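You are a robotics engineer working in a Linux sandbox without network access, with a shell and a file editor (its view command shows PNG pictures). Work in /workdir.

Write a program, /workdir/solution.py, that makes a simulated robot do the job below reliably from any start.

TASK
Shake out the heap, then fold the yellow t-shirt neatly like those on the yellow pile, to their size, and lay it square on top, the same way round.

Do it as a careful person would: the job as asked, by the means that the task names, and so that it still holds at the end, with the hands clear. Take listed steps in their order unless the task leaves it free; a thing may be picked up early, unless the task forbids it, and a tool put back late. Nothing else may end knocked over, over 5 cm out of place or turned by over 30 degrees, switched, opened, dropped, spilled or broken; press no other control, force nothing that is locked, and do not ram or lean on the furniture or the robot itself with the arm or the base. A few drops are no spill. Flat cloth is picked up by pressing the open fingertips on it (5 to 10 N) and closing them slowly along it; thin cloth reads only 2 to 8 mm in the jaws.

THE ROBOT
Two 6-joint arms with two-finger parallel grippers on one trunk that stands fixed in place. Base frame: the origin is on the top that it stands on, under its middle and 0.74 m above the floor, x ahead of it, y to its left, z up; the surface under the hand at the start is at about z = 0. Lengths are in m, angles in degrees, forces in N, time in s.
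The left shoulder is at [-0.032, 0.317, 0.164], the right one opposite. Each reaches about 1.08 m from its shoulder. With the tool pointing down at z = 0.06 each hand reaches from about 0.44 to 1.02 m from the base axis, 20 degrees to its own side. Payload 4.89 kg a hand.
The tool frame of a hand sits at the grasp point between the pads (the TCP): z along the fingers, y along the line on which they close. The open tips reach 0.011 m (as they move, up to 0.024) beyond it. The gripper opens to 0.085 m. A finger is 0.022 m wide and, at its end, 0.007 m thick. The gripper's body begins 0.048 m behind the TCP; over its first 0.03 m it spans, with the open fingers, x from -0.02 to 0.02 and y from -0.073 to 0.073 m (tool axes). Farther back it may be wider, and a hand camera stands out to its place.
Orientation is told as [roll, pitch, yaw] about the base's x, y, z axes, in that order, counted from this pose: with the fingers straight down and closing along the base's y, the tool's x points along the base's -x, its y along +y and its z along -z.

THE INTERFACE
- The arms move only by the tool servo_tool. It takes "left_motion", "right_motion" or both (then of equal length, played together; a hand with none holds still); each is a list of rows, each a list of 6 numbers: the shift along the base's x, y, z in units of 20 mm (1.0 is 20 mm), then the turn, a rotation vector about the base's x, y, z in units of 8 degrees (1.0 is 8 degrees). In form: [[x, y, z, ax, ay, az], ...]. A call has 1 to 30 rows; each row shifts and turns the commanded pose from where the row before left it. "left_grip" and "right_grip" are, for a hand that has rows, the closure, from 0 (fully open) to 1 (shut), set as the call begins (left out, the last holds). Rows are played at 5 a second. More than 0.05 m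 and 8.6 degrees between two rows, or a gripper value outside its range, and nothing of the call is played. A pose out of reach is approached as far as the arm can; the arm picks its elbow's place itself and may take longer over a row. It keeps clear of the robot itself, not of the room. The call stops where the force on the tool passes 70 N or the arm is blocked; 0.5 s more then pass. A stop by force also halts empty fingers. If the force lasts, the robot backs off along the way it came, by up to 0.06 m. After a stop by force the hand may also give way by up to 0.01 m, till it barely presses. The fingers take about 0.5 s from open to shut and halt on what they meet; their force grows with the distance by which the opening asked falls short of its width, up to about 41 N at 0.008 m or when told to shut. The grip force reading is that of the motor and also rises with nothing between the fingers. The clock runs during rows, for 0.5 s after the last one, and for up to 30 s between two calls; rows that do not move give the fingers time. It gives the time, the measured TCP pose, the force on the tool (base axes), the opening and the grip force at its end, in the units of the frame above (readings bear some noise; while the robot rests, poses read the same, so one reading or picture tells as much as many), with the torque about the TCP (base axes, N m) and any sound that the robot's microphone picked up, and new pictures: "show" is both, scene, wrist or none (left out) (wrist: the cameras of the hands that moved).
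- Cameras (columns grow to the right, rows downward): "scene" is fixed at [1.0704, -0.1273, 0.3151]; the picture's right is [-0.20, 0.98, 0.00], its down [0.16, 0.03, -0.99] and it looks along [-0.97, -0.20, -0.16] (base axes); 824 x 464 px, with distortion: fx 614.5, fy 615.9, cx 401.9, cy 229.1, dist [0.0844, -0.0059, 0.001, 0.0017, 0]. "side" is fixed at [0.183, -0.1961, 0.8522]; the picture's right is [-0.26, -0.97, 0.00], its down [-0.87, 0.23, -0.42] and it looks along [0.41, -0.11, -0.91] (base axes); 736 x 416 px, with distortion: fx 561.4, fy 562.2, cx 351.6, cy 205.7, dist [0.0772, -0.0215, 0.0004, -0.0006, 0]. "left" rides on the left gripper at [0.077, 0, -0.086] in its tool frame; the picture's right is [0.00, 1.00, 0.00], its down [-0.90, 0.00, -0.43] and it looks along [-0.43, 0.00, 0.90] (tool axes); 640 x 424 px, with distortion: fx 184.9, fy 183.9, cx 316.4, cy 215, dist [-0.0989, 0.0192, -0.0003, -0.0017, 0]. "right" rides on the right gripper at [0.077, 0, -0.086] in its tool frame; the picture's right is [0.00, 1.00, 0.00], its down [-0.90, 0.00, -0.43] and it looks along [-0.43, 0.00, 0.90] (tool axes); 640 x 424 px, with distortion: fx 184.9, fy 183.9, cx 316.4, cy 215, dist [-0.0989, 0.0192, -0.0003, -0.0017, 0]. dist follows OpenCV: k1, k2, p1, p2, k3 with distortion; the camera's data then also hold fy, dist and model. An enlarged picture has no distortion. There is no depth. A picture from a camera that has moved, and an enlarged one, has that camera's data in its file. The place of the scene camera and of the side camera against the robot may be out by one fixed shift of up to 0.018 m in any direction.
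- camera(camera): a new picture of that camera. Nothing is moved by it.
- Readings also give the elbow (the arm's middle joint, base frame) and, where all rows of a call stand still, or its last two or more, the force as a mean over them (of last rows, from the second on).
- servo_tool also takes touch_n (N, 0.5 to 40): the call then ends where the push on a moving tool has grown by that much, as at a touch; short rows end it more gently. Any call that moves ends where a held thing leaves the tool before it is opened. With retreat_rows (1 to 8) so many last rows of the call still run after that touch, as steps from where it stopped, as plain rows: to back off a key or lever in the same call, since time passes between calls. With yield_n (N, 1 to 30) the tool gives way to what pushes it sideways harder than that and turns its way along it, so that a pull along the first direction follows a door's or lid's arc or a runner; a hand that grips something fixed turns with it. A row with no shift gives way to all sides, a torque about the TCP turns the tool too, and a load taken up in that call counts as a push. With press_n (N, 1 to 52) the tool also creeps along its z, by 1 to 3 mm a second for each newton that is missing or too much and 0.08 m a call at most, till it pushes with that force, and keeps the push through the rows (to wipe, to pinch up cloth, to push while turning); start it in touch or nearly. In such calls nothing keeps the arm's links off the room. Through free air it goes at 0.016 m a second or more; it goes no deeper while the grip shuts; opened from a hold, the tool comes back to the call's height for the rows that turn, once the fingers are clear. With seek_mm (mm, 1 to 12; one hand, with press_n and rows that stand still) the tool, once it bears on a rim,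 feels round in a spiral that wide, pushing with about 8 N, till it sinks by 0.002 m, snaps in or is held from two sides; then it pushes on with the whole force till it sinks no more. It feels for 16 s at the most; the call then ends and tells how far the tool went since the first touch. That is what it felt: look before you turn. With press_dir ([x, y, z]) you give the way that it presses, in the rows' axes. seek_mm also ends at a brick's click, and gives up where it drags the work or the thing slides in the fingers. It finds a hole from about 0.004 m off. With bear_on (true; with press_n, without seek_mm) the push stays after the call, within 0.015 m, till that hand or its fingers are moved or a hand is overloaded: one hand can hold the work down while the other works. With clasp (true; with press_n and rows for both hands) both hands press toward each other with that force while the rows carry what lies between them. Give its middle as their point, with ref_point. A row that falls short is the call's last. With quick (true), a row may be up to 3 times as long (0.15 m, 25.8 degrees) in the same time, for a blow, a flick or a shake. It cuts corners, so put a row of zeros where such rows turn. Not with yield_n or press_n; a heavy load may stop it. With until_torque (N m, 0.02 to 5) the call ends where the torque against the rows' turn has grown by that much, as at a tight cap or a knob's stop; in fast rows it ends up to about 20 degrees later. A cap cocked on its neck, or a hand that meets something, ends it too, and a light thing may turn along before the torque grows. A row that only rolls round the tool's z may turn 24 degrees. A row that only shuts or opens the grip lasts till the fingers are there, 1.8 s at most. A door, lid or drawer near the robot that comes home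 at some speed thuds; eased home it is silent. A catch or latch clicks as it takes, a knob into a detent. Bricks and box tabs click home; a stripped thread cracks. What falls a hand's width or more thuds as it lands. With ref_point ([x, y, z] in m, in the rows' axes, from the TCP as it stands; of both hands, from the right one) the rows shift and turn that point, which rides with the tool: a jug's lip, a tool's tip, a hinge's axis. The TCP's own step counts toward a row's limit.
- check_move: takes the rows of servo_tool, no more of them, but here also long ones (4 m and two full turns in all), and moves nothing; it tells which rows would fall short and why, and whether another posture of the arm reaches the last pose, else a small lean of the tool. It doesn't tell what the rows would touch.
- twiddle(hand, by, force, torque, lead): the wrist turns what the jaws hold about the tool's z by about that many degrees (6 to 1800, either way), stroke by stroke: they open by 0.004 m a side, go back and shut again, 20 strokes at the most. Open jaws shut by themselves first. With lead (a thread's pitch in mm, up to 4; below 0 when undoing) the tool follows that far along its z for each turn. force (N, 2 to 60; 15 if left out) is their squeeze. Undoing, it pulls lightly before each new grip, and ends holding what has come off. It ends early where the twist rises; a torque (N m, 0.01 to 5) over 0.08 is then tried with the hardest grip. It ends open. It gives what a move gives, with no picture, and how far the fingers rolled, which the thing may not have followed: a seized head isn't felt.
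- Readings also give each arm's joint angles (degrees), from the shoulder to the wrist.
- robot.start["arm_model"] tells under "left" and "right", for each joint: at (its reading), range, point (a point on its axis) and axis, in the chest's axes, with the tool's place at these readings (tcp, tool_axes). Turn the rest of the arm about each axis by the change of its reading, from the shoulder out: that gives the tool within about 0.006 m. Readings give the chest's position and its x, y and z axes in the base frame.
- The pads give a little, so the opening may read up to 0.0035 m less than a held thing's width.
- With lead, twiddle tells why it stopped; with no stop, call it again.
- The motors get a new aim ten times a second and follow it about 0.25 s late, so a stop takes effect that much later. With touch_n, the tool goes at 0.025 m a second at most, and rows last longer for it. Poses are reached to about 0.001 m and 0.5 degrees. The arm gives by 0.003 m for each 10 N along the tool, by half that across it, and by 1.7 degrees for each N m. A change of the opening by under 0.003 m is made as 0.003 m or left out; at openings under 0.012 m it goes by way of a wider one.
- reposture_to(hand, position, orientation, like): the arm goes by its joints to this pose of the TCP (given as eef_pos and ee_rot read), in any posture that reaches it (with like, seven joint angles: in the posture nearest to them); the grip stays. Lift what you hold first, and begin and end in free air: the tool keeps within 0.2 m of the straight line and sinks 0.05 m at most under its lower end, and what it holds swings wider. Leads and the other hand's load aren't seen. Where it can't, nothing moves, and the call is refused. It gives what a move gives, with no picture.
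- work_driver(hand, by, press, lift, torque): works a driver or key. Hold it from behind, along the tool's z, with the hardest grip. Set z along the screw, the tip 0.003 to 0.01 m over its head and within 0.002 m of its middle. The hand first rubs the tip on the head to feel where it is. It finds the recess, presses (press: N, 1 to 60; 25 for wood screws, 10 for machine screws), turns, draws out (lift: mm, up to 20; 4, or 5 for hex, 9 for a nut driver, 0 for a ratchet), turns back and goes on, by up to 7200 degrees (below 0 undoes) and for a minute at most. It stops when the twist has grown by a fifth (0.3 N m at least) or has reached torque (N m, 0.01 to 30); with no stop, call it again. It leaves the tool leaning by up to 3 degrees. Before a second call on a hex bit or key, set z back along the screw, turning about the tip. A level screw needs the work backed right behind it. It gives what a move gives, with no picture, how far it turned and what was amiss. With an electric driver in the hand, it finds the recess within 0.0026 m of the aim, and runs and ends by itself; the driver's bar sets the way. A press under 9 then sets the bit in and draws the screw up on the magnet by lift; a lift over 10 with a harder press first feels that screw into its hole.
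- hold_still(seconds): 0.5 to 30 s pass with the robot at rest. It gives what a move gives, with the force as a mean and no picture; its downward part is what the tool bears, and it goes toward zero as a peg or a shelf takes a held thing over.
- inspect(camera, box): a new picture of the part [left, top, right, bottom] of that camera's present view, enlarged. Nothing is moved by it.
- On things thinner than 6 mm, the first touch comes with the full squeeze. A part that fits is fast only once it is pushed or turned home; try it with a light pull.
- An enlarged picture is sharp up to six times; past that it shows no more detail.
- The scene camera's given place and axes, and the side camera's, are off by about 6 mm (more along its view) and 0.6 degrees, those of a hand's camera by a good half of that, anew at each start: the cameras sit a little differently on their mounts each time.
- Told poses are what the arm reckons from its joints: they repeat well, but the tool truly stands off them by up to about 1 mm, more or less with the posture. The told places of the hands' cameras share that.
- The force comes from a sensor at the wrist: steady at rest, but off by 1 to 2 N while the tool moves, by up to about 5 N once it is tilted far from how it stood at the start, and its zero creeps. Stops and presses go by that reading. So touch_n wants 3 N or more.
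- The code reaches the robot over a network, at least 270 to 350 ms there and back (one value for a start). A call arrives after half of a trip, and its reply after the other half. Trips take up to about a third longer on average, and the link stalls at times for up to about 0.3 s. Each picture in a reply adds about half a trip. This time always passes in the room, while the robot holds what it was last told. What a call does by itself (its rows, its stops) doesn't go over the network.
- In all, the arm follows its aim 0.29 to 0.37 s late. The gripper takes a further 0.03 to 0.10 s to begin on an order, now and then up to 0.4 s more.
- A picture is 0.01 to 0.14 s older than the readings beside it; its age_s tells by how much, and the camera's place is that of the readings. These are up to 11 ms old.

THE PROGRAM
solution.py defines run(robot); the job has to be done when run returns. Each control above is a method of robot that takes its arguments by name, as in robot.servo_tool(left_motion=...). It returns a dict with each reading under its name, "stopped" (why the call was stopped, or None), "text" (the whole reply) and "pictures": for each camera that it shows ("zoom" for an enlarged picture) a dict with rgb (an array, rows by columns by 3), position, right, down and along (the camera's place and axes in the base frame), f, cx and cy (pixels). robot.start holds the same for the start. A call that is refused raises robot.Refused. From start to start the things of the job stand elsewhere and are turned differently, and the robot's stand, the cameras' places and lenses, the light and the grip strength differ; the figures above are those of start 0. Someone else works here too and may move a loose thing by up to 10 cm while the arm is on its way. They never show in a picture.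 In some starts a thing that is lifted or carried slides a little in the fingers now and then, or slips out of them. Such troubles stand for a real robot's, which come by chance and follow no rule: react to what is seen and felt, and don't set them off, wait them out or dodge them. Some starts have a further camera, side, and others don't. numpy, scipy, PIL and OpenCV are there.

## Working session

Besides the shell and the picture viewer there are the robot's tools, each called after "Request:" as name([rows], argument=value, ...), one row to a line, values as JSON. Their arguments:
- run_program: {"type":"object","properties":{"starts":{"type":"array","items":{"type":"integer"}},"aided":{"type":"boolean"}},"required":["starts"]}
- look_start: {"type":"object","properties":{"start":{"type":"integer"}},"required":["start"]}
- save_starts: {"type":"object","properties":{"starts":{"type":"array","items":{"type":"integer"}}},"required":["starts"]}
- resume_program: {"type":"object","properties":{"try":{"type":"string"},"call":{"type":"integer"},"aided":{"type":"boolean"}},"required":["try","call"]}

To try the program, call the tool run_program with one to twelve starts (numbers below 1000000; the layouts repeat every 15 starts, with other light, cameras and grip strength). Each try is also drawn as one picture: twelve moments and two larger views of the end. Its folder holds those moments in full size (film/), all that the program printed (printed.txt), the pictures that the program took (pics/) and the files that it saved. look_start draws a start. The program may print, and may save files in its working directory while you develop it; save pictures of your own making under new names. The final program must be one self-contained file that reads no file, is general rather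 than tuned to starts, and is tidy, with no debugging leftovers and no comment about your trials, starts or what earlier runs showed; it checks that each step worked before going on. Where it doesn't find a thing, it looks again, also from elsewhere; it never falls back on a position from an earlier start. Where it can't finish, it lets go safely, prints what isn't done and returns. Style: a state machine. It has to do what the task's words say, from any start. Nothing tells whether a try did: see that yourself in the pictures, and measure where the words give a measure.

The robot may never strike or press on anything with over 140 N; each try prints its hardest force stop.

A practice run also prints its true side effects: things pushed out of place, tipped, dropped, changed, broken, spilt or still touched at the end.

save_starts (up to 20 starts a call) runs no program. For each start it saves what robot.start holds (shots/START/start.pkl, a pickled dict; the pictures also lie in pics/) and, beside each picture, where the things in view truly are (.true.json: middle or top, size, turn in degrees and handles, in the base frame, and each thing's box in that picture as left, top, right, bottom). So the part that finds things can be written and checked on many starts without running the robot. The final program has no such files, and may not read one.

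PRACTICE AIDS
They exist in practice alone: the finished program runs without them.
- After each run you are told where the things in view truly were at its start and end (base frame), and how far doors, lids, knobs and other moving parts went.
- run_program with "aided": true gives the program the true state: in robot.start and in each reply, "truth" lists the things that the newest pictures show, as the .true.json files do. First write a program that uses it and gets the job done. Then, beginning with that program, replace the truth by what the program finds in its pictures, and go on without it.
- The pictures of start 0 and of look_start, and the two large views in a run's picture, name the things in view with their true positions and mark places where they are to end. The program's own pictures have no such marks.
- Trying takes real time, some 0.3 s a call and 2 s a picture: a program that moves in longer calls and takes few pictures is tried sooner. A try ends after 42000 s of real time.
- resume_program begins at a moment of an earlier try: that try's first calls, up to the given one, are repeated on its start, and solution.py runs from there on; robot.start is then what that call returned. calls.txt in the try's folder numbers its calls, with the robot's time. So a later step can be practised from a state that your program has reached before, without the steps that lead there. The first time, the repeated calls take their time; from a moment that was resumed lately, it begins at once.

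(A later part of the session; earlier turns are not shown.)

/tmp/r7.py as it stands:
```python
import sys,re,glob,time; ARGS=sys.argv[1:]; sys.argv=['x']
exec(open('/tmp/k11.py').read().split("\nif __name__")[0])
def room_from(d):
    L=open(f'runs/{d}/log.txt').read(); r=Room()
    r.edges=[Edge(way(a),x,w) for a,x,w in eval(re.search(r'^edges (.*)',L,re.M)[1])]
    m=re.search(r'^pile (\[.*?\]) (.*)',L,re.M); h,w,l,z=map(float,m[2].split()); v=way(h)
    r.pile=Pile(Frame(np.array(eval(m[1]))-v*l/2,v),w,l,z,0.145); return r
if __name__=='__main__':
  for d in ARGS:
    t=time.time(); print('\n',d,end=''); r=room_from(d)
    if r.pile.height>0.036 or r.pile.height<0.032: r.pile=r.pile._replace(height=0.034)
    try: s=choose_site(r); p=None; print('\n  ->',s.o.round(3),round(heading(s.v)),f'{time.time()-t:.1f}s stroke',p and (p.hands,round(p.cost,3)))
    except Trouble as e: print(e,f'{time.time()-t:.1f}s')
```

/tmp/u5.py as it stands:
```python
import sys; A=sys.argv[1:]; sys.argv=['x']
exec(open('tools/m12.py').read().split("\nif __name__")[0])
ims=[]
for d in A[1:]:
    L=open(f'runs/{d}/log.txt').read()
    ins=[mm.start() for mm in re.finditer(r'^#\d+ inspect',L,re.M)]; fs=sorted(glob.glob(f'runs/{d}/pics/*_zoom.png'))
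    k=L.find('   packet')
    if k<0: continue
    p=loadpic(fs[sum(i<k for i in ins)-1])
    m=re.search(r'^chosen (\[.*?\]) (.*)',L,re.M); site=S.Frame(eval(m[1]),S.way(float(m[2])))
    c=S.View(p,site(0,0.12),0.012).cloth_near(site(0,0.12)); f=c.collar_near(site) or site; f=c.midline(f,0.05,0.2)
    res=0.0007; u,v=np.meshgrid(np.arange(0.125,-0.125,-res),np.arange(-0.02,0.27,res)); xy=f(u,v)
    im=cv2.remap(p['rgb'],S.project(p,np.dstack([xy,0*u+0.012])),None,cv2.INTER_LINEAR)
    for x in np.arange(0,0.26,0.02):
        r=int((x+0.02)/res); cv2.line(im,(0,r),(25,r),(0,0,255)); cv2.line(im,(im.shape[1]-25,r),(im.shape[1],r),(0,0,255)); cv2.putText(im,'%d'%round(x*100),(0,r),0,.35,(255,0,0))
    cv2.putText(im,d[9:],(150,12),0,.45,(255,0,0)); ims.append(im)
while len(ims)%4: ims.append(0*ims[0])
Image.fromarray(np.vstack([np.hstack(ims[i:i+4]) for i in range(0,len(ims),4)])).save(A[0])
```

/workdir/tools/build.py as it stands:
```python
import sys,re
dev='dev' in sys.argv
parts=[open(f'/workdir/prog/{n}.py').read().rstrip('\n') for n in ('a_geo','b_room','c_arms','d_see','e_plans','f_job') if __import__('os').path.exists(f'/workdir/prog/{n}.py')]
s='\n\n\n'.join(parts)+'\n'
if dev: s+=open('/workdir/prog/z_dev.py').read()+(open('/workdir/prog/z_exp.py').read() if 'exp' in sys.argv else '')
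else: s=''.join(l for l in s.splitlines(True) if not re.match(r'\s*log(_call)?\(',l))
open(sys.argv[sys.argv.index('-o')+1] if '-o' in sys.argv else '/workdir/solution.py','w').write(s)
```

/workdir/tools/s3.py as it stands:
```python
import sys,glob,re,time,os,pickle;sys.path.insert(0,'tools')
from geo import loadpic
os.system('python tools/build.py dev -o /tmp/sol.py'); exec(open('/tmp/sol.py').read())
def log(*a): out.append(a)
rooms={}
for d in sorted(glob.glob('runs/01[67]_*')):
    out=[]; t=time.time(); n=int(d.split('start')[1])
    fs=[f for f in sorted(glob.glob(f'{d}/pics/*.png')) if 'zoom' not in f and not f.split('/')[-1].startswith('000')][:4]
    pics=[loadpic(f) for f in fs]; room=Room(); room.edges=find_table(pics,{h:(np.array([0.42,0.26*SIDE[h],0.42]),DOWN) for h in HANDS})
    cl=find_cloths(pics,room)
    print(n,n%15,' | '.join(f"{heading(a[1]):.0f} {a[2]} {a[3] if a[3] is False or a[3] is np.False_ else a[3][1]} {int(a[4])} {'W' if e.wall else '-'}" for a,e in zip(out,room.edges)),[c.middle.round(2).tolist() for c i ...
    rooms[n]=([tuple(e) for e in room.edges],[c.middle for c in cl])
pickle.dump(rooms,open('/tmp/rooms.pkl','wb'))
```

```bash
cd /workdir; cat prog/a_geo.py prog/b_room.py
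```

```text
"""Shakes out a heaped t-shirt, folds it like those on the pile and lays it on top.

A state machine (Job, at the end) looks at the cloth after every step and picks
the next one from what it sees. Lengths are in m, angles in degrees.
"""
import itertools
import math
from collections import Counter, namedtuple
from contextlib import suppress
from enum import Enum, auto

import cv2
import numpy as np
from numpy.linalg import norm
from scipy import ndimage
from scipy.spatial.transform import Rotation

HANDS = ('left', 'right')
OTHER = {'left': 'right', 'right': 'left'}
SIDE = {'left': 1.0, 'right': -1.0}
AHEAD = np.array([1.0, 0.0])
UP = np.array([0.0, 0.0, 1.0])
DOWN = np.diag([-1.0, 1.0, -1.0])  # tool axes with the fingers straight down
OPEN = 0.085                       # widest opening of the jaws
TIP = 0.024                        # from the TCP to the shut fingertips
EMPTY = 0.0008                     # shut jaws that read less hold nothing
ALL_LAYERS = 0.0056                # the least that they read on shoulders and hem together
THICK = 0.016                      # and those that read more hold more than a pinch of cloth


class Trouble(Exception):
    """A step did not go as planned."""


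# ---------------------------------------------------------------- geometry

def unit(v):
    return np.asarray(v, float) / max(norm(v), 1e-9)


def at(xy, z):
    return np.array([xy[0], xy[1], z], float)


def perp(d):
    return np.array([-d[1], d[0]])


def heading(d):
    return math.degrees(math.atan2(d[1], d[0]))


def way(angle):
    return np.array([math.cos(math.radians(angle)), math.sin(math.radians(angle))])


def swing(d, e):
    """The shortest turn from direction d to direction e."""
    return (heading(e) - heading(d) + 180) % 360 - 180


def turning(vector):
    return Rotation.from_rotvec(vector, degrees=True).as_matrix()


def spin(angle):
    return turning(UP * angle)


def lean(d, angle):
    """The turn that moves the wrist towards d."""
    return turning(at(perp(unit(d)), 0) * angle)


def jaws(d):
    """Tool axes that point down and close along d."""
    return spin(heading(d) - 90) @ DOWN


def pose(xy, z, axes):
    """The TCP pose that has the shut fingertips at a point."""
    return at(xy, z) - TIP * axes[:, 2], axes


class Frame:
    """Shirt coordinates on the table: u across, v from the collar towards the hem."""

    def __init__(self, origin, down):
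        self.o = np.asarray(origin, float)
        self.v = unit(down)
        self.u = -perp(self.v)

    def __call__(self, u, v):
        return self.o + np.multiply.outer(u, self.u) + np.multiply.outer(v, self.v)

    def of(self, xy):
        return (np.asarray(xy) - self.o) @ np.array([self.u, self.v]).T


class Pile(namedtuple('Pile', 'frame width length height print_at')):
    """The top shirt of the pile; its frame starts at the collar."""

    @property
    def middle(self):
        return self.frame(0, self.length / 2)

    @property
    def top(self):
        """Its highest point, a little above the print."""
        return self.height + 0.008

    def corners(self, grow=0.0):
        u = np.array([-1, 1, 1, -1]) * (self.width / 2 + grow)
        return self.frame(u, self.length / 2 + np.array([-1, -1, 1, 1]) * (self.length / 2 + grow))

    def beside(self, xy):
        """How far points lie outside the pile, seen from above."""
        half = np.array([self.width, self.length]) / 2
        return norm(np.maximum(abs(self.frame.of(xy) - [0, half[1]]) - half, 0), axis=-1)
# ---------------------------------------------------------------- room for the arms
# A path is a list of waypoints. A waypoint maps a hand to its (position, axes) and may also
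# give "step", the longest row on the way there, "leg", its part of the path, and "care",
# how much it matters there that both tools lean as planned.

BASES = {hand: np.array([0.06, 0.42 * SIDE[hand]]) for hand in HANDS}
BALLS = [3, 3, 8, 4, 1, 8, 4, 3, 5, 2, 3, 2]  # per link, from the base to the fingers
RADII = np.repeat([.06, .06, .05, .056, .03, .04, .042, .042, .043, .024, .028, .016], BALLS)
BULK = RADII + np.repeat([0, .032, .036, .036, .06, .02, 0, 0, 0, .004, .006, 0], BALLS)  # housings
SHOULDER, UPPER_ARM, ELBOW, WRIST, FINGERS = 3, 6, 14, 27, 44  # where their balls begin
MAST = np.array([[[0, 0, 0.02], [0, 0, 0.07]]
                 + [[-0.3 * t, 0, 0.1 + t] for t in np.arange(20) * 0.04]])
MAST_RADII = np.array([0.055] * 2 + [0.024] * 20)
LEANS = np.array([(a, b) for a in range(-45, 46, 15) for b in range(-45, 46, 15)
                  if math.hypot(a, b) < 50])  # about the tool's x and y
LEANINGS = turning(np.c_[LEANS, np.zeros(len(LEANS))])

PARKS = [(0.42, 0.3), (0.42, 0.48), (0.42, 0.1), (0.35, 0.68), (0.2, 0.8), (0.5, -0.1)]  # of the left hand
HOVER = 0.04  # how high above a path's ends the hands come and go
LENS = np.array([0.077, 0, -0.086])  # a hand's camera in its tool frame

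Plan = namedtuple('Plan', 'cost path hands')
Lookout = namedtuple('Lookout', 'cost clear hand waypoint')


class Edge(namedtuple('Edge', 'normal distance wall')):
    """An edge of the table."""

    def beyond(self, xy):
        return xy @ self.normal - self.distance


def posture(hand, p, axes):
    """For TCP poses: the reserve of reach and joint range, and balls that cover the arm."""
    mirror = np.array([1.0, -SIDE[hand], 1.0])
    p, x, z = p * mirror, axes[:, :, 0] * mirror, axes[:, :, 2] * mirror
    y = np.cross(z, x)
    shoulder = at(BASES['right'], 0.164) + 0 * p
    wrist3 = p - 0.242 * z
    d = wrist3 - shoulder
    radius = norm(d[:, :2], axis=1)
    pan = np.arctan2(d[:, 1], d[:, 0]) - np.arcsin(0.134 / np.maximum(radius, 0.135))
    out = np.stack([np.cos(pan), np.sin(pan), 0 * pan], 1)
    n = np.cross(UP, out)
    a = np.cross(z, n)
    a /= np.maximum(norm(a, axis=1, keepdims=True), 1e-6)
    wrist2 = wrist3 - 0.1 * a
    wrist1 = wrist2 - 0.134 * n
    d = wrist1 - shoulder
    span = norm(d, axis=1)
    bend = np.arccos(np.clip((span ** 2 - 0.425 ** 2 - 0.392 ** 2) / (2 * 0.425 * 0.392), -1, 1))
    lift = np.arctan2((d * out).sum(1), d[:, 2]) - np.arccos(
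        np.clip((span ** 2 + 0.425 ** 2 - 0.392 ** 2) / (2 * span * 0.425), -1, 1))
    elbow = shoulder + 0.425 * (np.sin(lift)[:, None] * out + np.cos(lift)[:, None] * UP)
    pitch = lift + bend + np.arctan2(a[:, 2], (a * out).sum(1))
    yaw = np.arcsin(np.clip((z * n).sum(1), -1, 1))
    roll = np.arctan2((y * a).sum(1), -(x * a).sum(1))
    spare = np.array([[160], [160], [55], [65], [165]]) - np.degrees(
        [abs(pan), bend, -pitch, abs(yaw), abs(roll)])
    links = [(shoulder - 0.12 * UP, shoulder + 0.02 * UP),
             (shoulder + 0.06 * n, shoulder + 0.158 * n),
             (shoulder + 0.138 * n, elbow + 0.138 * n),
             (elbow - 0.012 * n, elbow + 0.147 * n),
             (elbow + 0.172 * n, elbow + 0.172 * n),
             (elbow + 0.007 * n, wrist1 + 0.007 * n),
             (wrist1 - 0.013 * n, wrist2),
             (wrist2 - 0.01 * a, wrist3 + 0.01 * a),
             (wrist3 - 0.02 * z, p - 0.085 * z),
             (p + 0.045 * x - 0.105 * z, p + 0.08 * x - 0.095 * z),
             (p - 0.06 * z - 0.035 * y, p - 0.06 * z + 0.035 * y),
             (p - 0.012 * y, p + 0.012 * y)]
    balls = [u[:, None] + (v - u)[:, None] * np.linspace(0, 1, count)[:, None]
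             for (u, v), count in zip(links, BALLS)]
    reserve = np.min([0.805 - span, radius - 0.145, 0.003 * spare.min(0)], 0)
    return reserve, np.concatenate(balls, 1) * mirror


def gap(a, radii_a, b, radii_b):
    """The least gap between two sets of balls, pose by pose."""
    square = (a * a).sum(2)[:, :, None] + (b * b).sum(2)[:, None] - 2 * a @ b.transpose(0, 2, 1)
    return (np.sqrt(np.maximum(square, 0)) - radii_a[:, None] - radii_b).min((1, 2))


def between_arms(left, right):
    return gap(left, BULK, right, BULK) - 0.012


def sight(eye, targets, balls):
    """The least gap between the lines of sight to the targets and the first balls of an arm."""
    rays = (targets - eye)[:, None]
    t = np.clip(((balls - eye) * rays).sum(2) / (rays * rays).sum(2), 0, 1)
    return (norm(eye + t[..., None] * rays - balls, axis=2) - RADII[:len(balls)]).min()


def sample(path, step, turn):
    """Poses along a path for each hand of its first waypoint; later ones may leave a hand out."""
    now = {hand: path[0][hand] for hand in HANDS if hand in path[0]}
    points = {hand: [p[None]] for hand, (p, _) in now.items()}
    turns = {hand: [axes[None]] for hand, (_, axes) in now.items()}
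    for waypoint in path[1:]:
        goal = {hand: waypoint.get(hand, now[hand]) for hand in now}
        moves = {hand: (goal[hand][0] - p,
                        Rotation.from_matrix(goal[hand][1] @ axes.T).as_rotvec(degrees=True))
                 for hand, (p, axes) in now.items()}
        longest = min(step, waypoint.get('step', step))
        count = max(1, *(math.ceil(max(norm(shift) / longest, norm(twist) / turn) - 1e-6)
                         for shift, twist in moves.values()))
        t = np.arange(1, count + 1)[:, None] / count
        for hand, (shift, twist) in moves.items():
            points[hand].append(now[hand][0] + t * shift)
            turns[hand].append(turning(t * twist) @ now[hand][1])
        now = goal
    return {hand: (np.concatenate(points[hand]), np.concatenate(turns[hand])) for hand in now}


def poses_of(waypoint):
    return {hand: waypoint[hand] for hand in HANDS if hand in waypoint}


def raised(waypoint, height):
    return {hand: (p + UP * height, axes) for hand, (p, axes) in poses_of(waypoint).items()}


def hovering(path):
    return [raised(path[0], HOVER), *path, raised(path[-1], HOVER)]


def leg(plan, name):
    return [waypoint for waypoint in plan.path if waypoint.get('leg') == name]


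class Room:
    """What stands round the arms, and paths that keep clear of it."""

    def __init__(self):
        self.edges = []
        self.pile = None
        self.caution = 0.0  # more room to keep, once an arm has fallen short

    def on_table(self, xy):
        """How far points lie within the table's edges."""
        return -np.max([edge.beyond(xy) for edge in self.edges], 0)

    def off_walls(self, xy):
        return np.min([-edge.beyond(xy) + (not edge.wall) for edge in self.edges]
                      + [np.ones(xy.shape[:-1])], 0)

    def clearance(self, hand, p, axes):
        """The room that one arm has to spare at each pose, and its balls."""
        reserve, balls = posture(hand, p, axes)
        moving, radii = balls[:, UPPER_ARM:], RADII[UPPER_ARM:]
        spare = [reserve,
                 gap(balls[:, :ELBOW], RADII[:ELBOW], balls[:, WRIST:], RADII[WRIST:]) - 0.05,
                 gap(moving, radii, MAST, MAST_RADII) - 0.022,
                 (balls[:, UPPER_ARM:FINGERS, 2] - RADII[UPPER_ARM:FINGERS]).min(1) + 0.01,
                 (self.off_walls(balls[..., :2]) - BULK)[:, SHOULDER:].min(1) - 0.012]
        if self.pile:
            above = np.maximum(moving[..., 2] - self.pile.top, 0)
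            spare.append((np.hypot(self.pile.beside(moving[..., :2]), above) - radii).min(1))
        return np.min(spare, 0) - self.caution, balls

    def margin(self, path):
        """The least room along a path of both hands; below zero it can't be played."""
        bare = [poses_of(waypoint) for waypoint in path]
        spare, balls = zip(*(self.clearance(hand, *poses)
                             for hand, poses in sample(bare, 0.04, 10).items()))
        return min(np.min(spare), between_arms(*balls).min())

    def rooms(self, options):
        """The room at every pair of a pose of the left hand and one of the right."""
        (left, left_balls), (right, right_balls) = (self.clearance(hand, *options[hand]) for hand in HANDS)
        i, j = np.nonzero(np.outer(left > 0, right > 0))
        room = np.full((len(left), len(right)), -0.2)
        room[i, j] = np.min([between_arms(left_balls[i], right_balls[j]), left[i], right[j]], 0)
        return room

    def ease(self, path):
        """Leans the tools about their tips where the arms need the room; gives cost and path.

        The first waypoint is a pinch: there they may only lean about the line of closing.
        """
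        if self.margin(hovering(path)) > 0.008:
            return 0.0, path
        dense = [path[0]]
        for waypoint in path[1:]:
            poses = sample([dense[-1], poses_of(waypoint)], 0.07, 30)
            dense += [{**waypoint, **{hand: (p[i], axes[i]) for hand, (p, axes) in poses.items()}}
                      for i in range(1, len(poses['left'][0]))]
        size = norm(LEANS, axis=1)
        change = norm(LEANS[:, None] - LEANS, axis=2)
        change = 1e-4 * change + 1e-5 * change ** 2
        pinching = np.where(LEANS[:, 0] == 0, 4e-4 * size ** 2, 99.0)
        total, trail = pinching[:, None] + pinching, []
        for n, waypoint in enumerate(dense):
            leant = {hand: (p + TIP * (axes[:, 2] - (axes @ LEANINGS)[:, :, 2]), axes @ LEANINGS)
                     for hand, (p, axes) in poses_of(waypoint).items()}
            room = self.rooms(leant)
            if n in (0, len(dense) - 1):
                room = np.minimum(room, self.rooms(raised(leant, HOVER)))
            hop = change if trail else np.where(change > 0, 999.0, 0.0)
            first = total[:, None, :] + hop[:, :, None]
            second = first.min(0)[:, :, None] + hop
            trail.append((first.argmin(0), second.argmin(1), leant))
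            ahead = np.cross(UP, unit(waypoint['left'][0] - waypoint['right'][0]))
            uneven = abs(np.subtract.outer(*(leant[hand][1][:, :, 2] @ ahead for hand in HANDS)))
            care = waypoint.get('care', 0)
            total = (second.min(1) + (5e-5 + 2e-4 * care) * (size[:, None] + size) + 0.2 * care * uneven
                     + 3 * np.maximum(0.01 - room, 0) + 0.5 * (room < 0.003) + 50 * (room < 0))
            if total.min() > 50:
                return math.inf, path
        i, j = np.unravel_index(total.argmin(), total.shape)
        for n, (first, second, leant) in reversed(list(enumerate(trail))):
            dense[n] = {**dense[n], **{hand: (leant[hand][0][k], leant[hand][1][k])
                                       for hand, k in zip(HANDS, (i, j))}}
            j = second[i, j]
            i = first[i, j]
        return 0.1 * total.min(), dense

    def choose(self, plans, tries=3):
        """The cheapest of the plans that has room, its tools leant as needed, or None."""
        def promise(plan):
            return (plan.cost + max(0.01 - self.margin(plan.path), 0)
                    + max(0.004 - self.margin(plan.path[:1]), 0))

        best = None
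        for n, plan in enumerate(sorted(plans, key=promise)):
            if best and (n >= tries or best.cost <= plan.cost + 0.001):
                break
            cost, path = self.ease(plan.path)
            cost += plan.cost
            if cost < (best.cost if best else math.inf) and self.margin(path) > 0:
                best = Plan(cost, path, plan.hands)
        return best

    def parks(self, hand):
        """Poses where an idle hand has room to wait, and its arm's balls at each."""
        p = np.array([(x, y * SIDE[hand], 0.28) for x, y in PARKS])
        spare, balls = self.clearance(hand, p, np.tile(DOWN, (len(p), 1, 1)))
        return [((p[i], DOWN), balls[i]) for i in np.nonzero(spare >= min(0.01, spare.max()))[0]]

    def crowding(self):
        """The hands whose base stands so near the pile that the arm could touch a shirt on it."""
        return [hand for hand in HANDS if self.pile.beside(BASES[hand]) < 0.115]

    def park_off_pile(self, hand):
        """The pose to wait in that turns an arm's shoulder farthest from the pile."""
        return max(self.parks(hand), key=lambda park: self.pile.beside(park[1][UPPER_ARM, :2]))[0]

    def parked(self, path):
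        """The path, with a place out of the way for a hand that it leaves idle."""
        for hand in set(HANDS) - set(path[0]):
            busy = posture(OTHER[hand], *sample(path, 0.06, 20)[OTHER[hand]])[1]
            park, _ = max(self.parks(hand),
                          key=lambda park: min(between_arms(busy, park[1][None]).min(), 0.06))
            path = [{**path[0], hand: park}] + path[1:]
        return path

    def lookouts(self, now, xy, height, size, hands=HANDS, yaws=(0, 45, -45)):
        """Waypoints from which a hand's camera sees a ring round a point past both arms, best first."""
        ring = np.array([at(xy + size * way(angle), 0.02) for angle in range(0, 360, 45)])
        options = []
        for hand, yaw, shift in itertools.product(
                hands, yaws, [(0, 0)] + [0.12 * way(angle) for angle in range(0, 360, 60)]):
            eye = at(xy - 0.15 * height * way(yaw) + shift, height)
            axes = Rotation.align_vectors([at(xy, 0) - eye], [at(0.15 * way(yaw), -1)])[0].as_matrix()
            axes = axes @ spin(yaw) @ DOWN
            p = eye - axes @ LENS
            spare, own = self.clearance(hand, p[None], axes[None])
            for park, other in self.parks(OTHER[hand]) if spare[0] > 0.005 else ():
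                clear = min(sight(eye, ring, own[0, :WRIST]), sight(eye, ring, other), 0.02)
                cost = (norm(shift) + 0.002 * abs(yaw) - 10 * clear + 0.02 * norm(p - now[hand][0])
                        + 0.02 * norm(park[0] - now[OTHER[hand]][0]))
                room = min(spare[0], between_arms(own, other[None])[0])
                if room > 0.005:
                    options.append(Lookout(cost + 3 * max(0.03 - room, 0), clear > 0, hand,
                                           {hand: (p, axes), OTHER[hand]: park}))
        return sorted(options, key=lambda option: option.cost)

    def route(self, start, goal):
        """A path through free air between two waypoints, or None."""
        def high(waypoint):
            return max(({hand: (at(p, max(p[2], z)), axes) for hand, (p, axes) in waypoint.items()}
                        for z in (0.14, 0.1, 0)), key=lambda lifted: min(self.margin([lifted]), 0.004))

        goal = {**start, **goal}
        a, b = high(start), high(goal)
        home = {hand: (np.array([0.42, 0.28 * SIDE[hand], 0.25]), DOWN) for hand in HANDS}
        half = {hand: ((a[hand][0] + b[hand][0]) / 2, spin(-30 * SIDE[hand]) @ DOWN) for hand in HANDS}
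        vias = [[]] + [[{hand: b[hand]}] for hand in HANDS]
        for stop in (half, home):
            vias += [[stop]] + [[{**b, hand: stop[hand]}] for hand in HANDS]
            vias += [[{hand: stop[hand]}, {OTHER[hand]: b[OTHER[hand]]}] for hand in HANDS]
        vias += [[{hand: home[hand]}, home] + last for hand in HANDS
                 for last in ([], [{'left': b['left']}], [{'right': b['right']}])]
        ends = min(self.margin([a]), self.margin([b])) - 0.002
        margins = []
        for via in vias:
            margins.append(self.margin([a] + via + [b]))
            if margins[-1] > min(ends, 0.035):
                break
        via, least = vias[np.argmax(margins)], min(ends, 0.004)
        if max(margins) < least - 0.002:
            via = self.detour(a, b, least) or (via if max(margins) > least - 0.01 else None)
        return None if via is None else without_stops(start, [a] + via + [b, goal])

    def detour(self, a, b, least):
        """Stops that keep a least room between two waypoints, tried at random from both; or None."""
        rng, line = np.random.default_rng(0), sample([a, b], 0.02, 4)
        trails = [[a]], [[b]]
        for n in range(1200):
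            own, far = trails[n % 2], trails[1 - n % 2]
            trail, stop = own[int(len(own) * rng.random() ** 2)], {}
            for hand, (points, turns) in line.items():
                i = rng.integers(len(points))
                p, axes = trail[-1][hand] if rng.random() < 0.5 else (points[i], turns[i])
                p = p + rng.normal(0, 0.05, 3)
                stop[hand] = (at(p, max(p[2], 0.14)), turning(rng.normal(0, 8, 3)) @ axes)
            if self.margin([stop]) > least and self.margin([trail[-1], stop]) > least:
                own.append(trail + [stop])
                other = min(far, key=lambda other: sum(
                    norm(other[-1][hand][0] - stop[hand][0]) for hand in HANDS) + 0.1 * len(other))
                if self.margin([stop, other[-1]]) > least:
                    return (own[-1] + other[::-1])[::-1 if n % 2 else 1][1:-1]
        return None


def without_stops(start, path):
    now, moving = dict(start), []
    for waypoint in path:
        if any(norm(p - now[hand][0]) + norm(axes - now[hand][1]) > 1e-3
               for hand, (p, axes) in waypoint.items()):
            moving.append(waypoint)
        now.update(waypoint)
    return moving
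```

```bash
cd /workdir; python /tmp/u5.py view/x3.png 029_start300 029_start315 028_start255 028_start270 029_start303 029_start314 029_start302 029_start307; grep -H -E '^   packet' runs/028_*/log.txt runs/029_*/log.txt | cut -c6-120; grep -H '^pile \[' runs/029_*/log.txt runs/028_*/log.txt | cut -c6-120
```

```text
028_start198/log.txt:   packet 0.243 [0.189, 0.195, 0.196, 0.193, 0.187] 0.922
028_start203/log.txt:   packet 0.2503 [0.182, 0.194, 0.189, 0.189, 0.185] 0.9198
028_start208/log.txt:   packet 0.2497 [0.178, 0.185, 0.187, 0.188, 0.182] 0.9299
028_start211/log.txt:   packet 0.245 [0.179, 0.189, 0.189, 0.189, 0.189] 0.9401
028_start226/log.txt:   packet 0.245 [0.177, 0.187, 0.184, 0.184, 0.182] 0.9178
028_start227/log.txt:   packet 0.2427 [0.174, 0.188, 0.195, 0.194, 0.188] 0.9096
028_start232/log.txt:   packet 0.2383 [0.184, 0.197, 0.192, 0.189, 0.189] 0.9274
028_start247/log.txt:   packet 0.2437 [0.173, 0.195, 0.193, 0.187, 0.181] 0.9164
028_start255/log.txt:   packet 0.2313 [0.187, 0.181, 0.182, 0.189, 0.194] 0.8868
028_start270/log.txt:   packet 0.2403 [0.19, 0.188, 0.193, 0.193, 0.196] 0.9102
029_start300/log.txt:   packet 0.2257 [0.16, 0.188, 0.187, 0.189, 0.184] 0.8832
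029_start300/log.txt:   packet 0.2327 [0.168, 0.179, 0.185, 0.194, 0.189] 0.8953
029_start301/log.txt:   packet 0.2403 [0.169, 0.184, 0.185, 0.187, 0.187] 0.9209
029_start302/log.txt:   packet 0.239 [0.172, 0.185, 0.187, 0.184, 0.179] 0.9378
029_start303/log.txt:   packet 0.2417 [0.185, 0.197, 0.197, 0.196, 0.193] 0.8941
029_start303/log.txt:   packet 0.244 [0.187, 0.191, 0.189, 0.186, 0.19] 0.9349
029_start306/log.txt:   packet 0.2393 [0.184, 0.19, 0.188, 0.19, 0.193] 0.92
029_start307/log.txt:   packet 0.2413 [0.173, 0.184, 0.183, 0.184, 0.181] 0.9296
029_start308/log.txt:   packet 0.2443 [0.179, 0.183, 0.188, 0.185, 0.185] 0.9188
029_start310/log.txt:   packet 0.2443 [0.183, 0.193, 0.192, 0.19, 0.193] 0.9308
029_start314/log.txt:   packet 0.2447 [0.187, 0.185, 0.185, 0.183, 0.187] 0.9413
029_start315/log.txt:   packet 0.233 [0.193, 0.193, 0.192, 0.195, 0.174] 0.8964
029_start317/log.txt:   packet 0.242 [0.179, 0.194, 0.195, 0.192, 0.189] 0.9206
029_start322/log.txt:   packet 0.2397 [0.175, 0.187, 0.188, 0.185, 0.185] 0.9355
029_start300/log.txt:pile [0.1905, 0.0975] 41.1859 0.184 0.223 0.035
029_start301/log.txt:pile [0.1509, -0.2231] 160.4269 0.1786 0.2148 0.0333
029_start302/log.txt:pile [0.1143, -0.235] 174.4278 0.1796 0.216 0.0327
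029_start303/log.txt:pile [0.1321, -0.1758] -177.2073 0.1786 0.215 0.0334
029_start306/log.txt:pile [0.1422, -0.1886] -165.9638 0.1795 0.2154 0.0334
029_start307/log.txt:pile [0.021, -0.1734] 166.8274 0.1804 0.2163 0.0354
029_start308/log.txt:pile [0.1357, -0.1859] -177.6141 0.1812 0.2176 0.033
029_start310/log.txt:pile [0.1482, -0.1813] 172.875 0.1801 0.2163 0.0333
029_start314/log.txt:pile [0.1333, -0.1752] 180.0 0.178 0.216 0.0313
029_start315/log.txt:pile [0.1898, 0.0997] 41.8202 0.1824 0.223 0.0342
029_start317/log.txt:pile [0.1159, -0.2321] 173.0189 0.1835 0.2165 0.0349
029_start322/log.txt:pile [0.0231, -0.1756] 167.125 0.1785 0.2146 0.033
028_start198/log.txt:pile [0.1317, -0.1752] -178.1524 0.1797 0.2155 0.0336
028_start203/log.txt:pile [0.1343, -0.1859] -177.6141 0.1829 0.2186 0.0338
028_start208/log.txt:pile [0.1433, -0.1882] 165.2564 0.182 0.2197 0.0335
028_start211/log.txt:pile [0.1522, -0.2251] 161.565 0.1809 0.2188 0.0332
028_start226/log.txt:pile [0.1525, -0.2243] 161.565 0.1784 0.2163 0.0327
028_start227/log.txt:pile [0.1167, -0.2329] 173.211 0.1828 0.2167 0.0339
028_start232/log.txt:pile [0.0211, -0.1731] 166.8274 0.177 0.2123 0.0346
028_start240/log.txt:pile [0.1881, 0.0978] 42.2737 0.1783 0.2192 0.0324
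028_start247/log.txt:pile [0.0226, -0.1749] 167.7352 0.1815 0.2178 0.0337
028_start255/log.txt:pile [0.1889, 0.0996] 41.6335 0.1762 0.2154 0.0324
028_start270/log.txt:pile [0.1896, 0.0984] 41.4965 0.1809 0.221 0.0344
028_start285/log.txt:pile [0.1876, 0.0974] 42.2737 0.1838 0.2259 0.0344
```

View /workdir/view/x3.png

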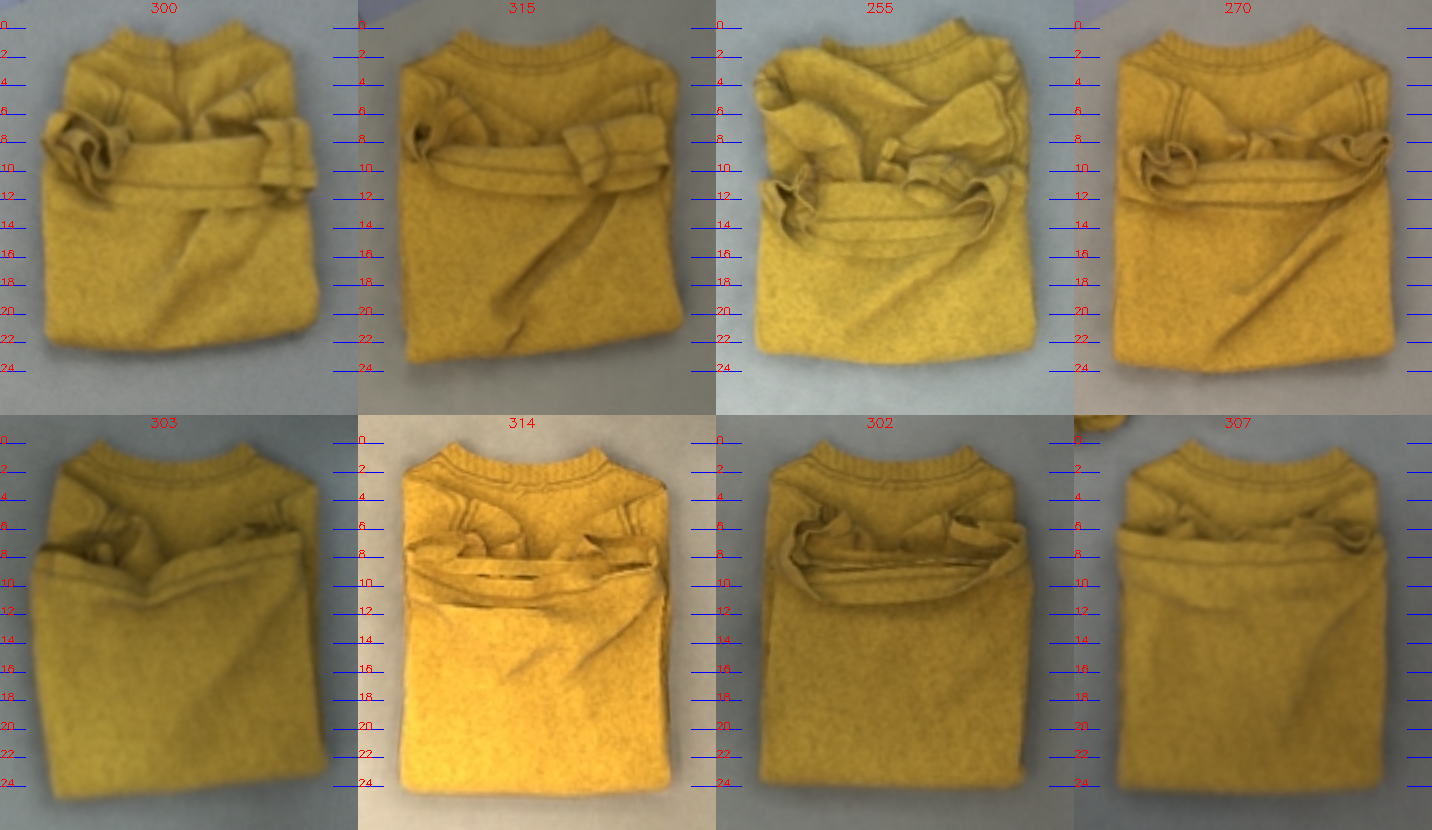

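```bash
cd /workdir; for d in 029_start300 029_start315 028_start255 028_start270 029_start314; do echo "#### $d"; grep '^chosen' runs/$d/log.txt; awk '/^== FOLD_HALF/{p=1} /^== STACK/{p=0} p' runs/$d/log.txt | grep -v TRUTH | cut -c1-190; done; cat /tmp/s3.py
```

```text
#### 029_start300
chosen [0.6505, -0.1723] -158.8141
== FOLD_HALF 315.8
#103 t=323.6  l=[0.237,-0.238,0.028] [1,-15,-117] w=0.04 F=[-1,0,1] r=[0.295,-0.391,0.03] [0,30,18] w=0.04 F=[0,0,1]
#104 t=325.2  l=[0.238,-0.238,0.027] [1,-15,-117] w=0.0403 F=[-1,0,7] r=[0.296,-0.391,0.028] [0,30,18] w=0.04 F=[-1,0,7]
#105 t=327.6  l=[0.239,-0.239,0.028] [1,-15,-117] w=0.0049 F=[2,-2,8] r=[0.296,-0.39,0.03] [0,30,18] w=0.0035 F=[0,3,7]
#106 t=332.6  l=[0.54,-0.143,0.04] [-18,-17,-114] w=0.0043 F=[0,-1,2] r=[0.595,-0.295,0.039] [0,40,17] w=0.0035 F=[-2,1,4]
#107 t=335.2  l=[0.554,-0.139,0.097] [-18,-17,-114] w=0.0316 F=[0,0,0] r=[0.616,-0.288,0.09] [0,40,17] w=0.0325 F=[0,0,-1]
== FOLD_HALF 501.3
#163 t=510.3  l=[0.232,-0.23,0.028] [0,-15,-116] w=0.0397 F=[-1,0,2] r=[0.29,-0.383,0.03] [0,30,19] w=0.0403 F=[0,0,1]
#164 t=511.9  l=[0.232,-0.231,0.027] [0,-15,-116] w=0.04 F=[0,0,6] r=[0.29,-0.382,0.028] [0,30,20] w=0.0403 F=[-1,0,7]
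#165 t=513.5  l=[0.233,-0.231,0.029] [0,-15,-116] w=0.0041 F=[2,-1,8] r=[0.29,-0.382,0.029] [0,30,20] w=0.0035 F=[1,2,6]
#166 t=518.3  l=[0.523,-0.132,0.042] [-18,-17,-113] w=0.0035 F=[0,-1,2] r=[0.58,-0.28,0.038] [0,40,20] w=0.0035 F=[-1,2,2]
#167 t=520.3  l=[0.536,-0.127,0.097] [-18,-17,-113] w=0.0316 F=[0,0,0] r=[0.601,-0.272,0.09] [0,40,20] w=0.0325 F=[0,1,-1]
#### 029_start315
chosen [0.6604, -0.206] -168.1798
== FOLD_HALF 348.8
#106 t=358.2  l=[0.236,-0.2,0.026] [0,0,-124] w=0.04 F=[0,1,5] r=[0.277,-0.36,0.029] [0,30,10] w=0.0396 F=[-1,1,4]
#107 t=360.1  l=[0.237,-0.202,0.027] [1,0,-124] w=0.0024 F=[1,-2,8] r=[0.278,-0.359,0.03] [0,30,10] w=0.0028 F=[-2,2,7]
#108 t=365.9  l=[0.567,-0.137,0.041] [-18,-17,-122] w=0.0024 F=[-1,0,2] r=[0.603,-0.298,0.039] [0,40,10] w=0.0028 F=[-3,2,5]
#109 t=367.9  l=[0.58,-0.134,0.098] [-18,-17,-122] w=0.0324 F=[0,0,-1] r=[0.625,-0.294,0.091] [0,40,10] w=0.032 F=[0,1,1]
#### 028_start255
chosen [0.6606, -0.2066] -168.3665
== FOLD_HALF 333.9
#107 t=341.3  l=[0.243,-0.191,0.027] [0,0,-141] w=0.04 F=[0,1,3] r=[0.28,-0.347,0.027] [-1,45,-22] w=0.0404 F=[-2,1,2]
#108 t=342.8  l=[0.244,-0.192,0.026] [0,0,-141] w=0.0408 F=[2,0,7] r=[0.28,-0.347,0.027] [0,45,-22] w=0.0404 F=[-2,2,6]
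#109 t=348.7  l=[0.244,-0.192,0.028] [1,0,-141] w=0.0044 F=[2,-3,8] r=[0.28,-0.346,0.028] [0,45,-21] w=0.0036 F=[0,5,8]
#110 t=353.2  l=[0.515,-0.149,0.041] [-14,-21,-138] w=0.004 F=[0,-2,1] r=[0.548,-0.303,0.036] [-20,50,-34] w=0.0032 F=[-2,2,3]
#111 t=356.0  l=[0.529,-0.146,0.098] [-13,-21,-138] w=0.0316 F=[0,-1,0] r=[0.575,-0.308,0.08] [-20,50,-34] w=0.0324 F=[0,2,-3]
#### 028_start270
chosen [0.6607, -0.2071] -168.5035
== FOLD_HALF 321.9
#106 t=330.7  l=[0.243,-0.197,0.028] [1,0,-127] w=0.04 F=[0,0,3] r=[0.276,-0.356,0.029] [0,30,9] w=0.0403 F=[-1,-1,3]
#107 t=332.2  l=[0.243,-0.198,0.026] [1,0,-126] w=0.0403 F=[0,0,7] r=[0.276,-0.356,0.029] [0,30,9] w=0.0409 F=[-2,-2,8]
#108 t=333.6  l=[0.243,-0.199,0.028] [1,0,-126] w=0.0025 F=[1,-1,10] r=[0.277,-0.355,0.03] [0,30,9] w=0.0031 F=[0,1,9]
#109 t=338.6  l=[0.564,-0.148,0.042] [-18,-18,-124] w=0.0025 F=[-1,-1,2] r=[0.595,-0.308,0.04] [0,40,9] w=0.0031 F=[-2,-1,3]
#110 t=340.7  l=[0.58,-0.146,0.098] [-18,-18,-124] w=0.0325 F=[-1,-1,0] r=[0.617,-0.306,0.09] [0,40,9] w=0.0325 F=[0,-2,0]
#### 029_start314
chosen [0.235, 0.12] -0.0
== FOLD_HALF 238.6
#83 t=243.1  l=[0.645,0.179,0.026] [0,0,-90] w=0.0403 F=[-1,0,2] r=[0.645,0.042,0.027] [0,0,90] w=0.0403 F=[1,0,3]
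#84 t=244.6  l=[0.645,0.179,0.026] [0,0,-90] w=0.0403 F=[-2,0,7] r=[0.646,0.042,0.026] [0,0,90] w=0.0403 F=[0,0,7]
#85 t=247.3  l=[0.645,0.179,0.028] [0,0,-90] w=0.0043 F=[0,-1,8] r=[0.646,0.042,0.028] [0,0,90] w=0.0047 F=[0,0,8]
#86 t=251.6  l=[0.319,0.177,0.041] [25,0,-90] w=0.004 F=[0,0,0] r=[0.319,0.04,0.041] [-25,0,90] w=0.0043 F=[0,0,0]
#87 t=253.7  l=[0.304,0.178,0.098] [25,0,-90] w=0.0319 F=[1,0,0] r=[0.305,0.04,0.098] [-25,0,90] w=0.0325 F=[0,0,0]
import sys,time,os; A2=sys.argv[1:]; sys.argv=['x']
exec(open('/tmp/r7.py').read().split("\nif __name__")[0])
log=lambda *a:None
d=A2[0]; r=room_from(d); r.pile=r.pile._replace(height=0.034)
m=re.search(r'^chosen (\[.*?\]) (.*)',open(f'runs/{d}/log.txt').read(),re.M); site0=Frame(eval(m[1]),way(float(m[2])))
rng=np.random.default_rng(int(A2[2]) if len(A2)>2 else 0)
used=[]; od=Room.detour
def det(s,*a):
    t=time.time(); o=od(s,*a); used.append(f'detour {o and len(o)} {time.time()-t:.1f}s'); return o
Room.detour=det
def go(now,goal,name):
    p=r.route(now,goal)
    if p is None: print('   NO WAY',name,used); used.clear(); return None
    m=r.margin([now]+p)
    if used or m<0: print('  ',name,f'{m:.3f}',used)
    if m<-0.002:
        S=sample([now]+p,0.02,5); n=len(S['left'][0])
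        ws=[{h:(S[h][0][i],S[h][1][i]) for h in HANDS} for i in range(n)]; ms=[r.margin([w]) for w in ws]; i=int(np.argmin(ms)); w=ws[i]
        print('      at',i,'of',n,*[f"{h[0]} {w[h][0].round(2)} {why(r,h,*w[h])} {wall(r,h,*w[h])} cl {r.clearance(h,w[h][0][None],w[h][1][None])[0][0]:.3f}" for h in HANDS],between_arms(*[posture(h,w[h][0][None],w[h][1][None])[1] for h in HANDS]).round(3),sep='\n        ')
    used.clear(); return {**now,**goal}
def look(now,xy,h,size,hands=HANDS,tell=False):
    for lk in r.lookouts(now,xy,h,size,hands)[:10]:
        n=go(now,lk.waypoint,'look')
        if n and tell: p,a=lk.waypoint[lk.hand]; print('   look',lk.hand,lk.clear,r.pile.frame.of((p+a@LENS)[:2]).round(3),'other',lk.waypoint[OTHER[lk.hand]][0].round(2))
        if n: return n
    print('NO LOOK'); return now
def do(now,plan,name):
    if not plan: print('NO PLAN',name); return now
    print(name,round(plan.cost,3),round(r.margin(plan.path),4),plan.hands)
    st=poses_of(plan.path[0]); go(now,{**st,**raised({h:st[h] for h in plan.hands},0.04)},name)
    end=dict(st)
    for w in plan.path: end.update(poses_of(w))
    return {h:((p-0.035*a[:,2]+0.025*UP,a) if h in plan.hands and name!='stack' else (p,a)) for h,(p,a) in end.items()}
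now={h:r.parks(h)[0][0] for h in HANDS}; half=r.pile.width/2
for k in range(int(A2[1])):
    print('--- round',k); site=site0
    j=lambda s=0.012,a=3:Frame(site.o+rng.normal(0,s,2),way(heading(site.v)+rng.normal(0,a)))
    now=look(now,site(0,.22),.54,.27); f=j(0.02,6)
    now=do(now,plan_spread(r,f(np.array([0.21,-0.21]),0.22),[way(heading(-f.u)+rng.normal(0,25)),way(heading(f.u)+rng.normal(0,25))],site),'spread')
    now=look(now,site(0,.22),.54,.27); f=j(0.02,6)
    now=do(now,plan_flatten(r,BY_HEM,Frame(f(0,LENGTH-0.07),f.v),False,site),'hem')
    now=look(now,site(0,.22),.54,.27); f=j(0.02,6)
    now=do(now,plan_flatten(r,BY_SHOULDERS,Frame(f(0,0.38),-f.v),True,site),'shoulders up')
    now=look(now,site(0,.22),.54,.27); f=j(0.02,6)
    now=do(now,plan_flatten(r,BY_SHOULDERS,Frame(f(0,0.05),f.v),False,site),'shoulders down')
    now=look(now,site(0,.22),.54,.27); f=j(0.008,2)
    for side in (1,-1):
        now=do(now,plan_side(r,f,side,[(0.12,0.19,half+.008),(0.42,0.14,half+.012)]),f'side {side}')
        now=look(now,site(0,.22),.54,.27)
    now=do(now,plan_half(r,f,0.438,{1:half,-1:half}),'half')
    now=look(now,f(0,.12),.54,.13); now=look(now,r.pile.middle,.45,.13)
    now=do(now,plan_stack(r,f,0.245,{1:half,-1:half},0.068,10),'stack')
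    for c in r.pile.corners()[::2]: now=look(now,c,.45,.13,tell=True)
    cr=r.crowding()
    if cr: now=go(now,{h:r.park_off_pile(h) for h in cr},'park') or now
    now=look(now,r.pile.middle,.45,.13,[h for h in HANDS if h not in cr],True)
    p=r.pile; now=do(now,cheapest((plan_shake(r,p.frame(0,p.length*0.5),c,p.top+0.03,site) for c in (p.frame.v,p.frame.u)),math.inf),'repick')
```

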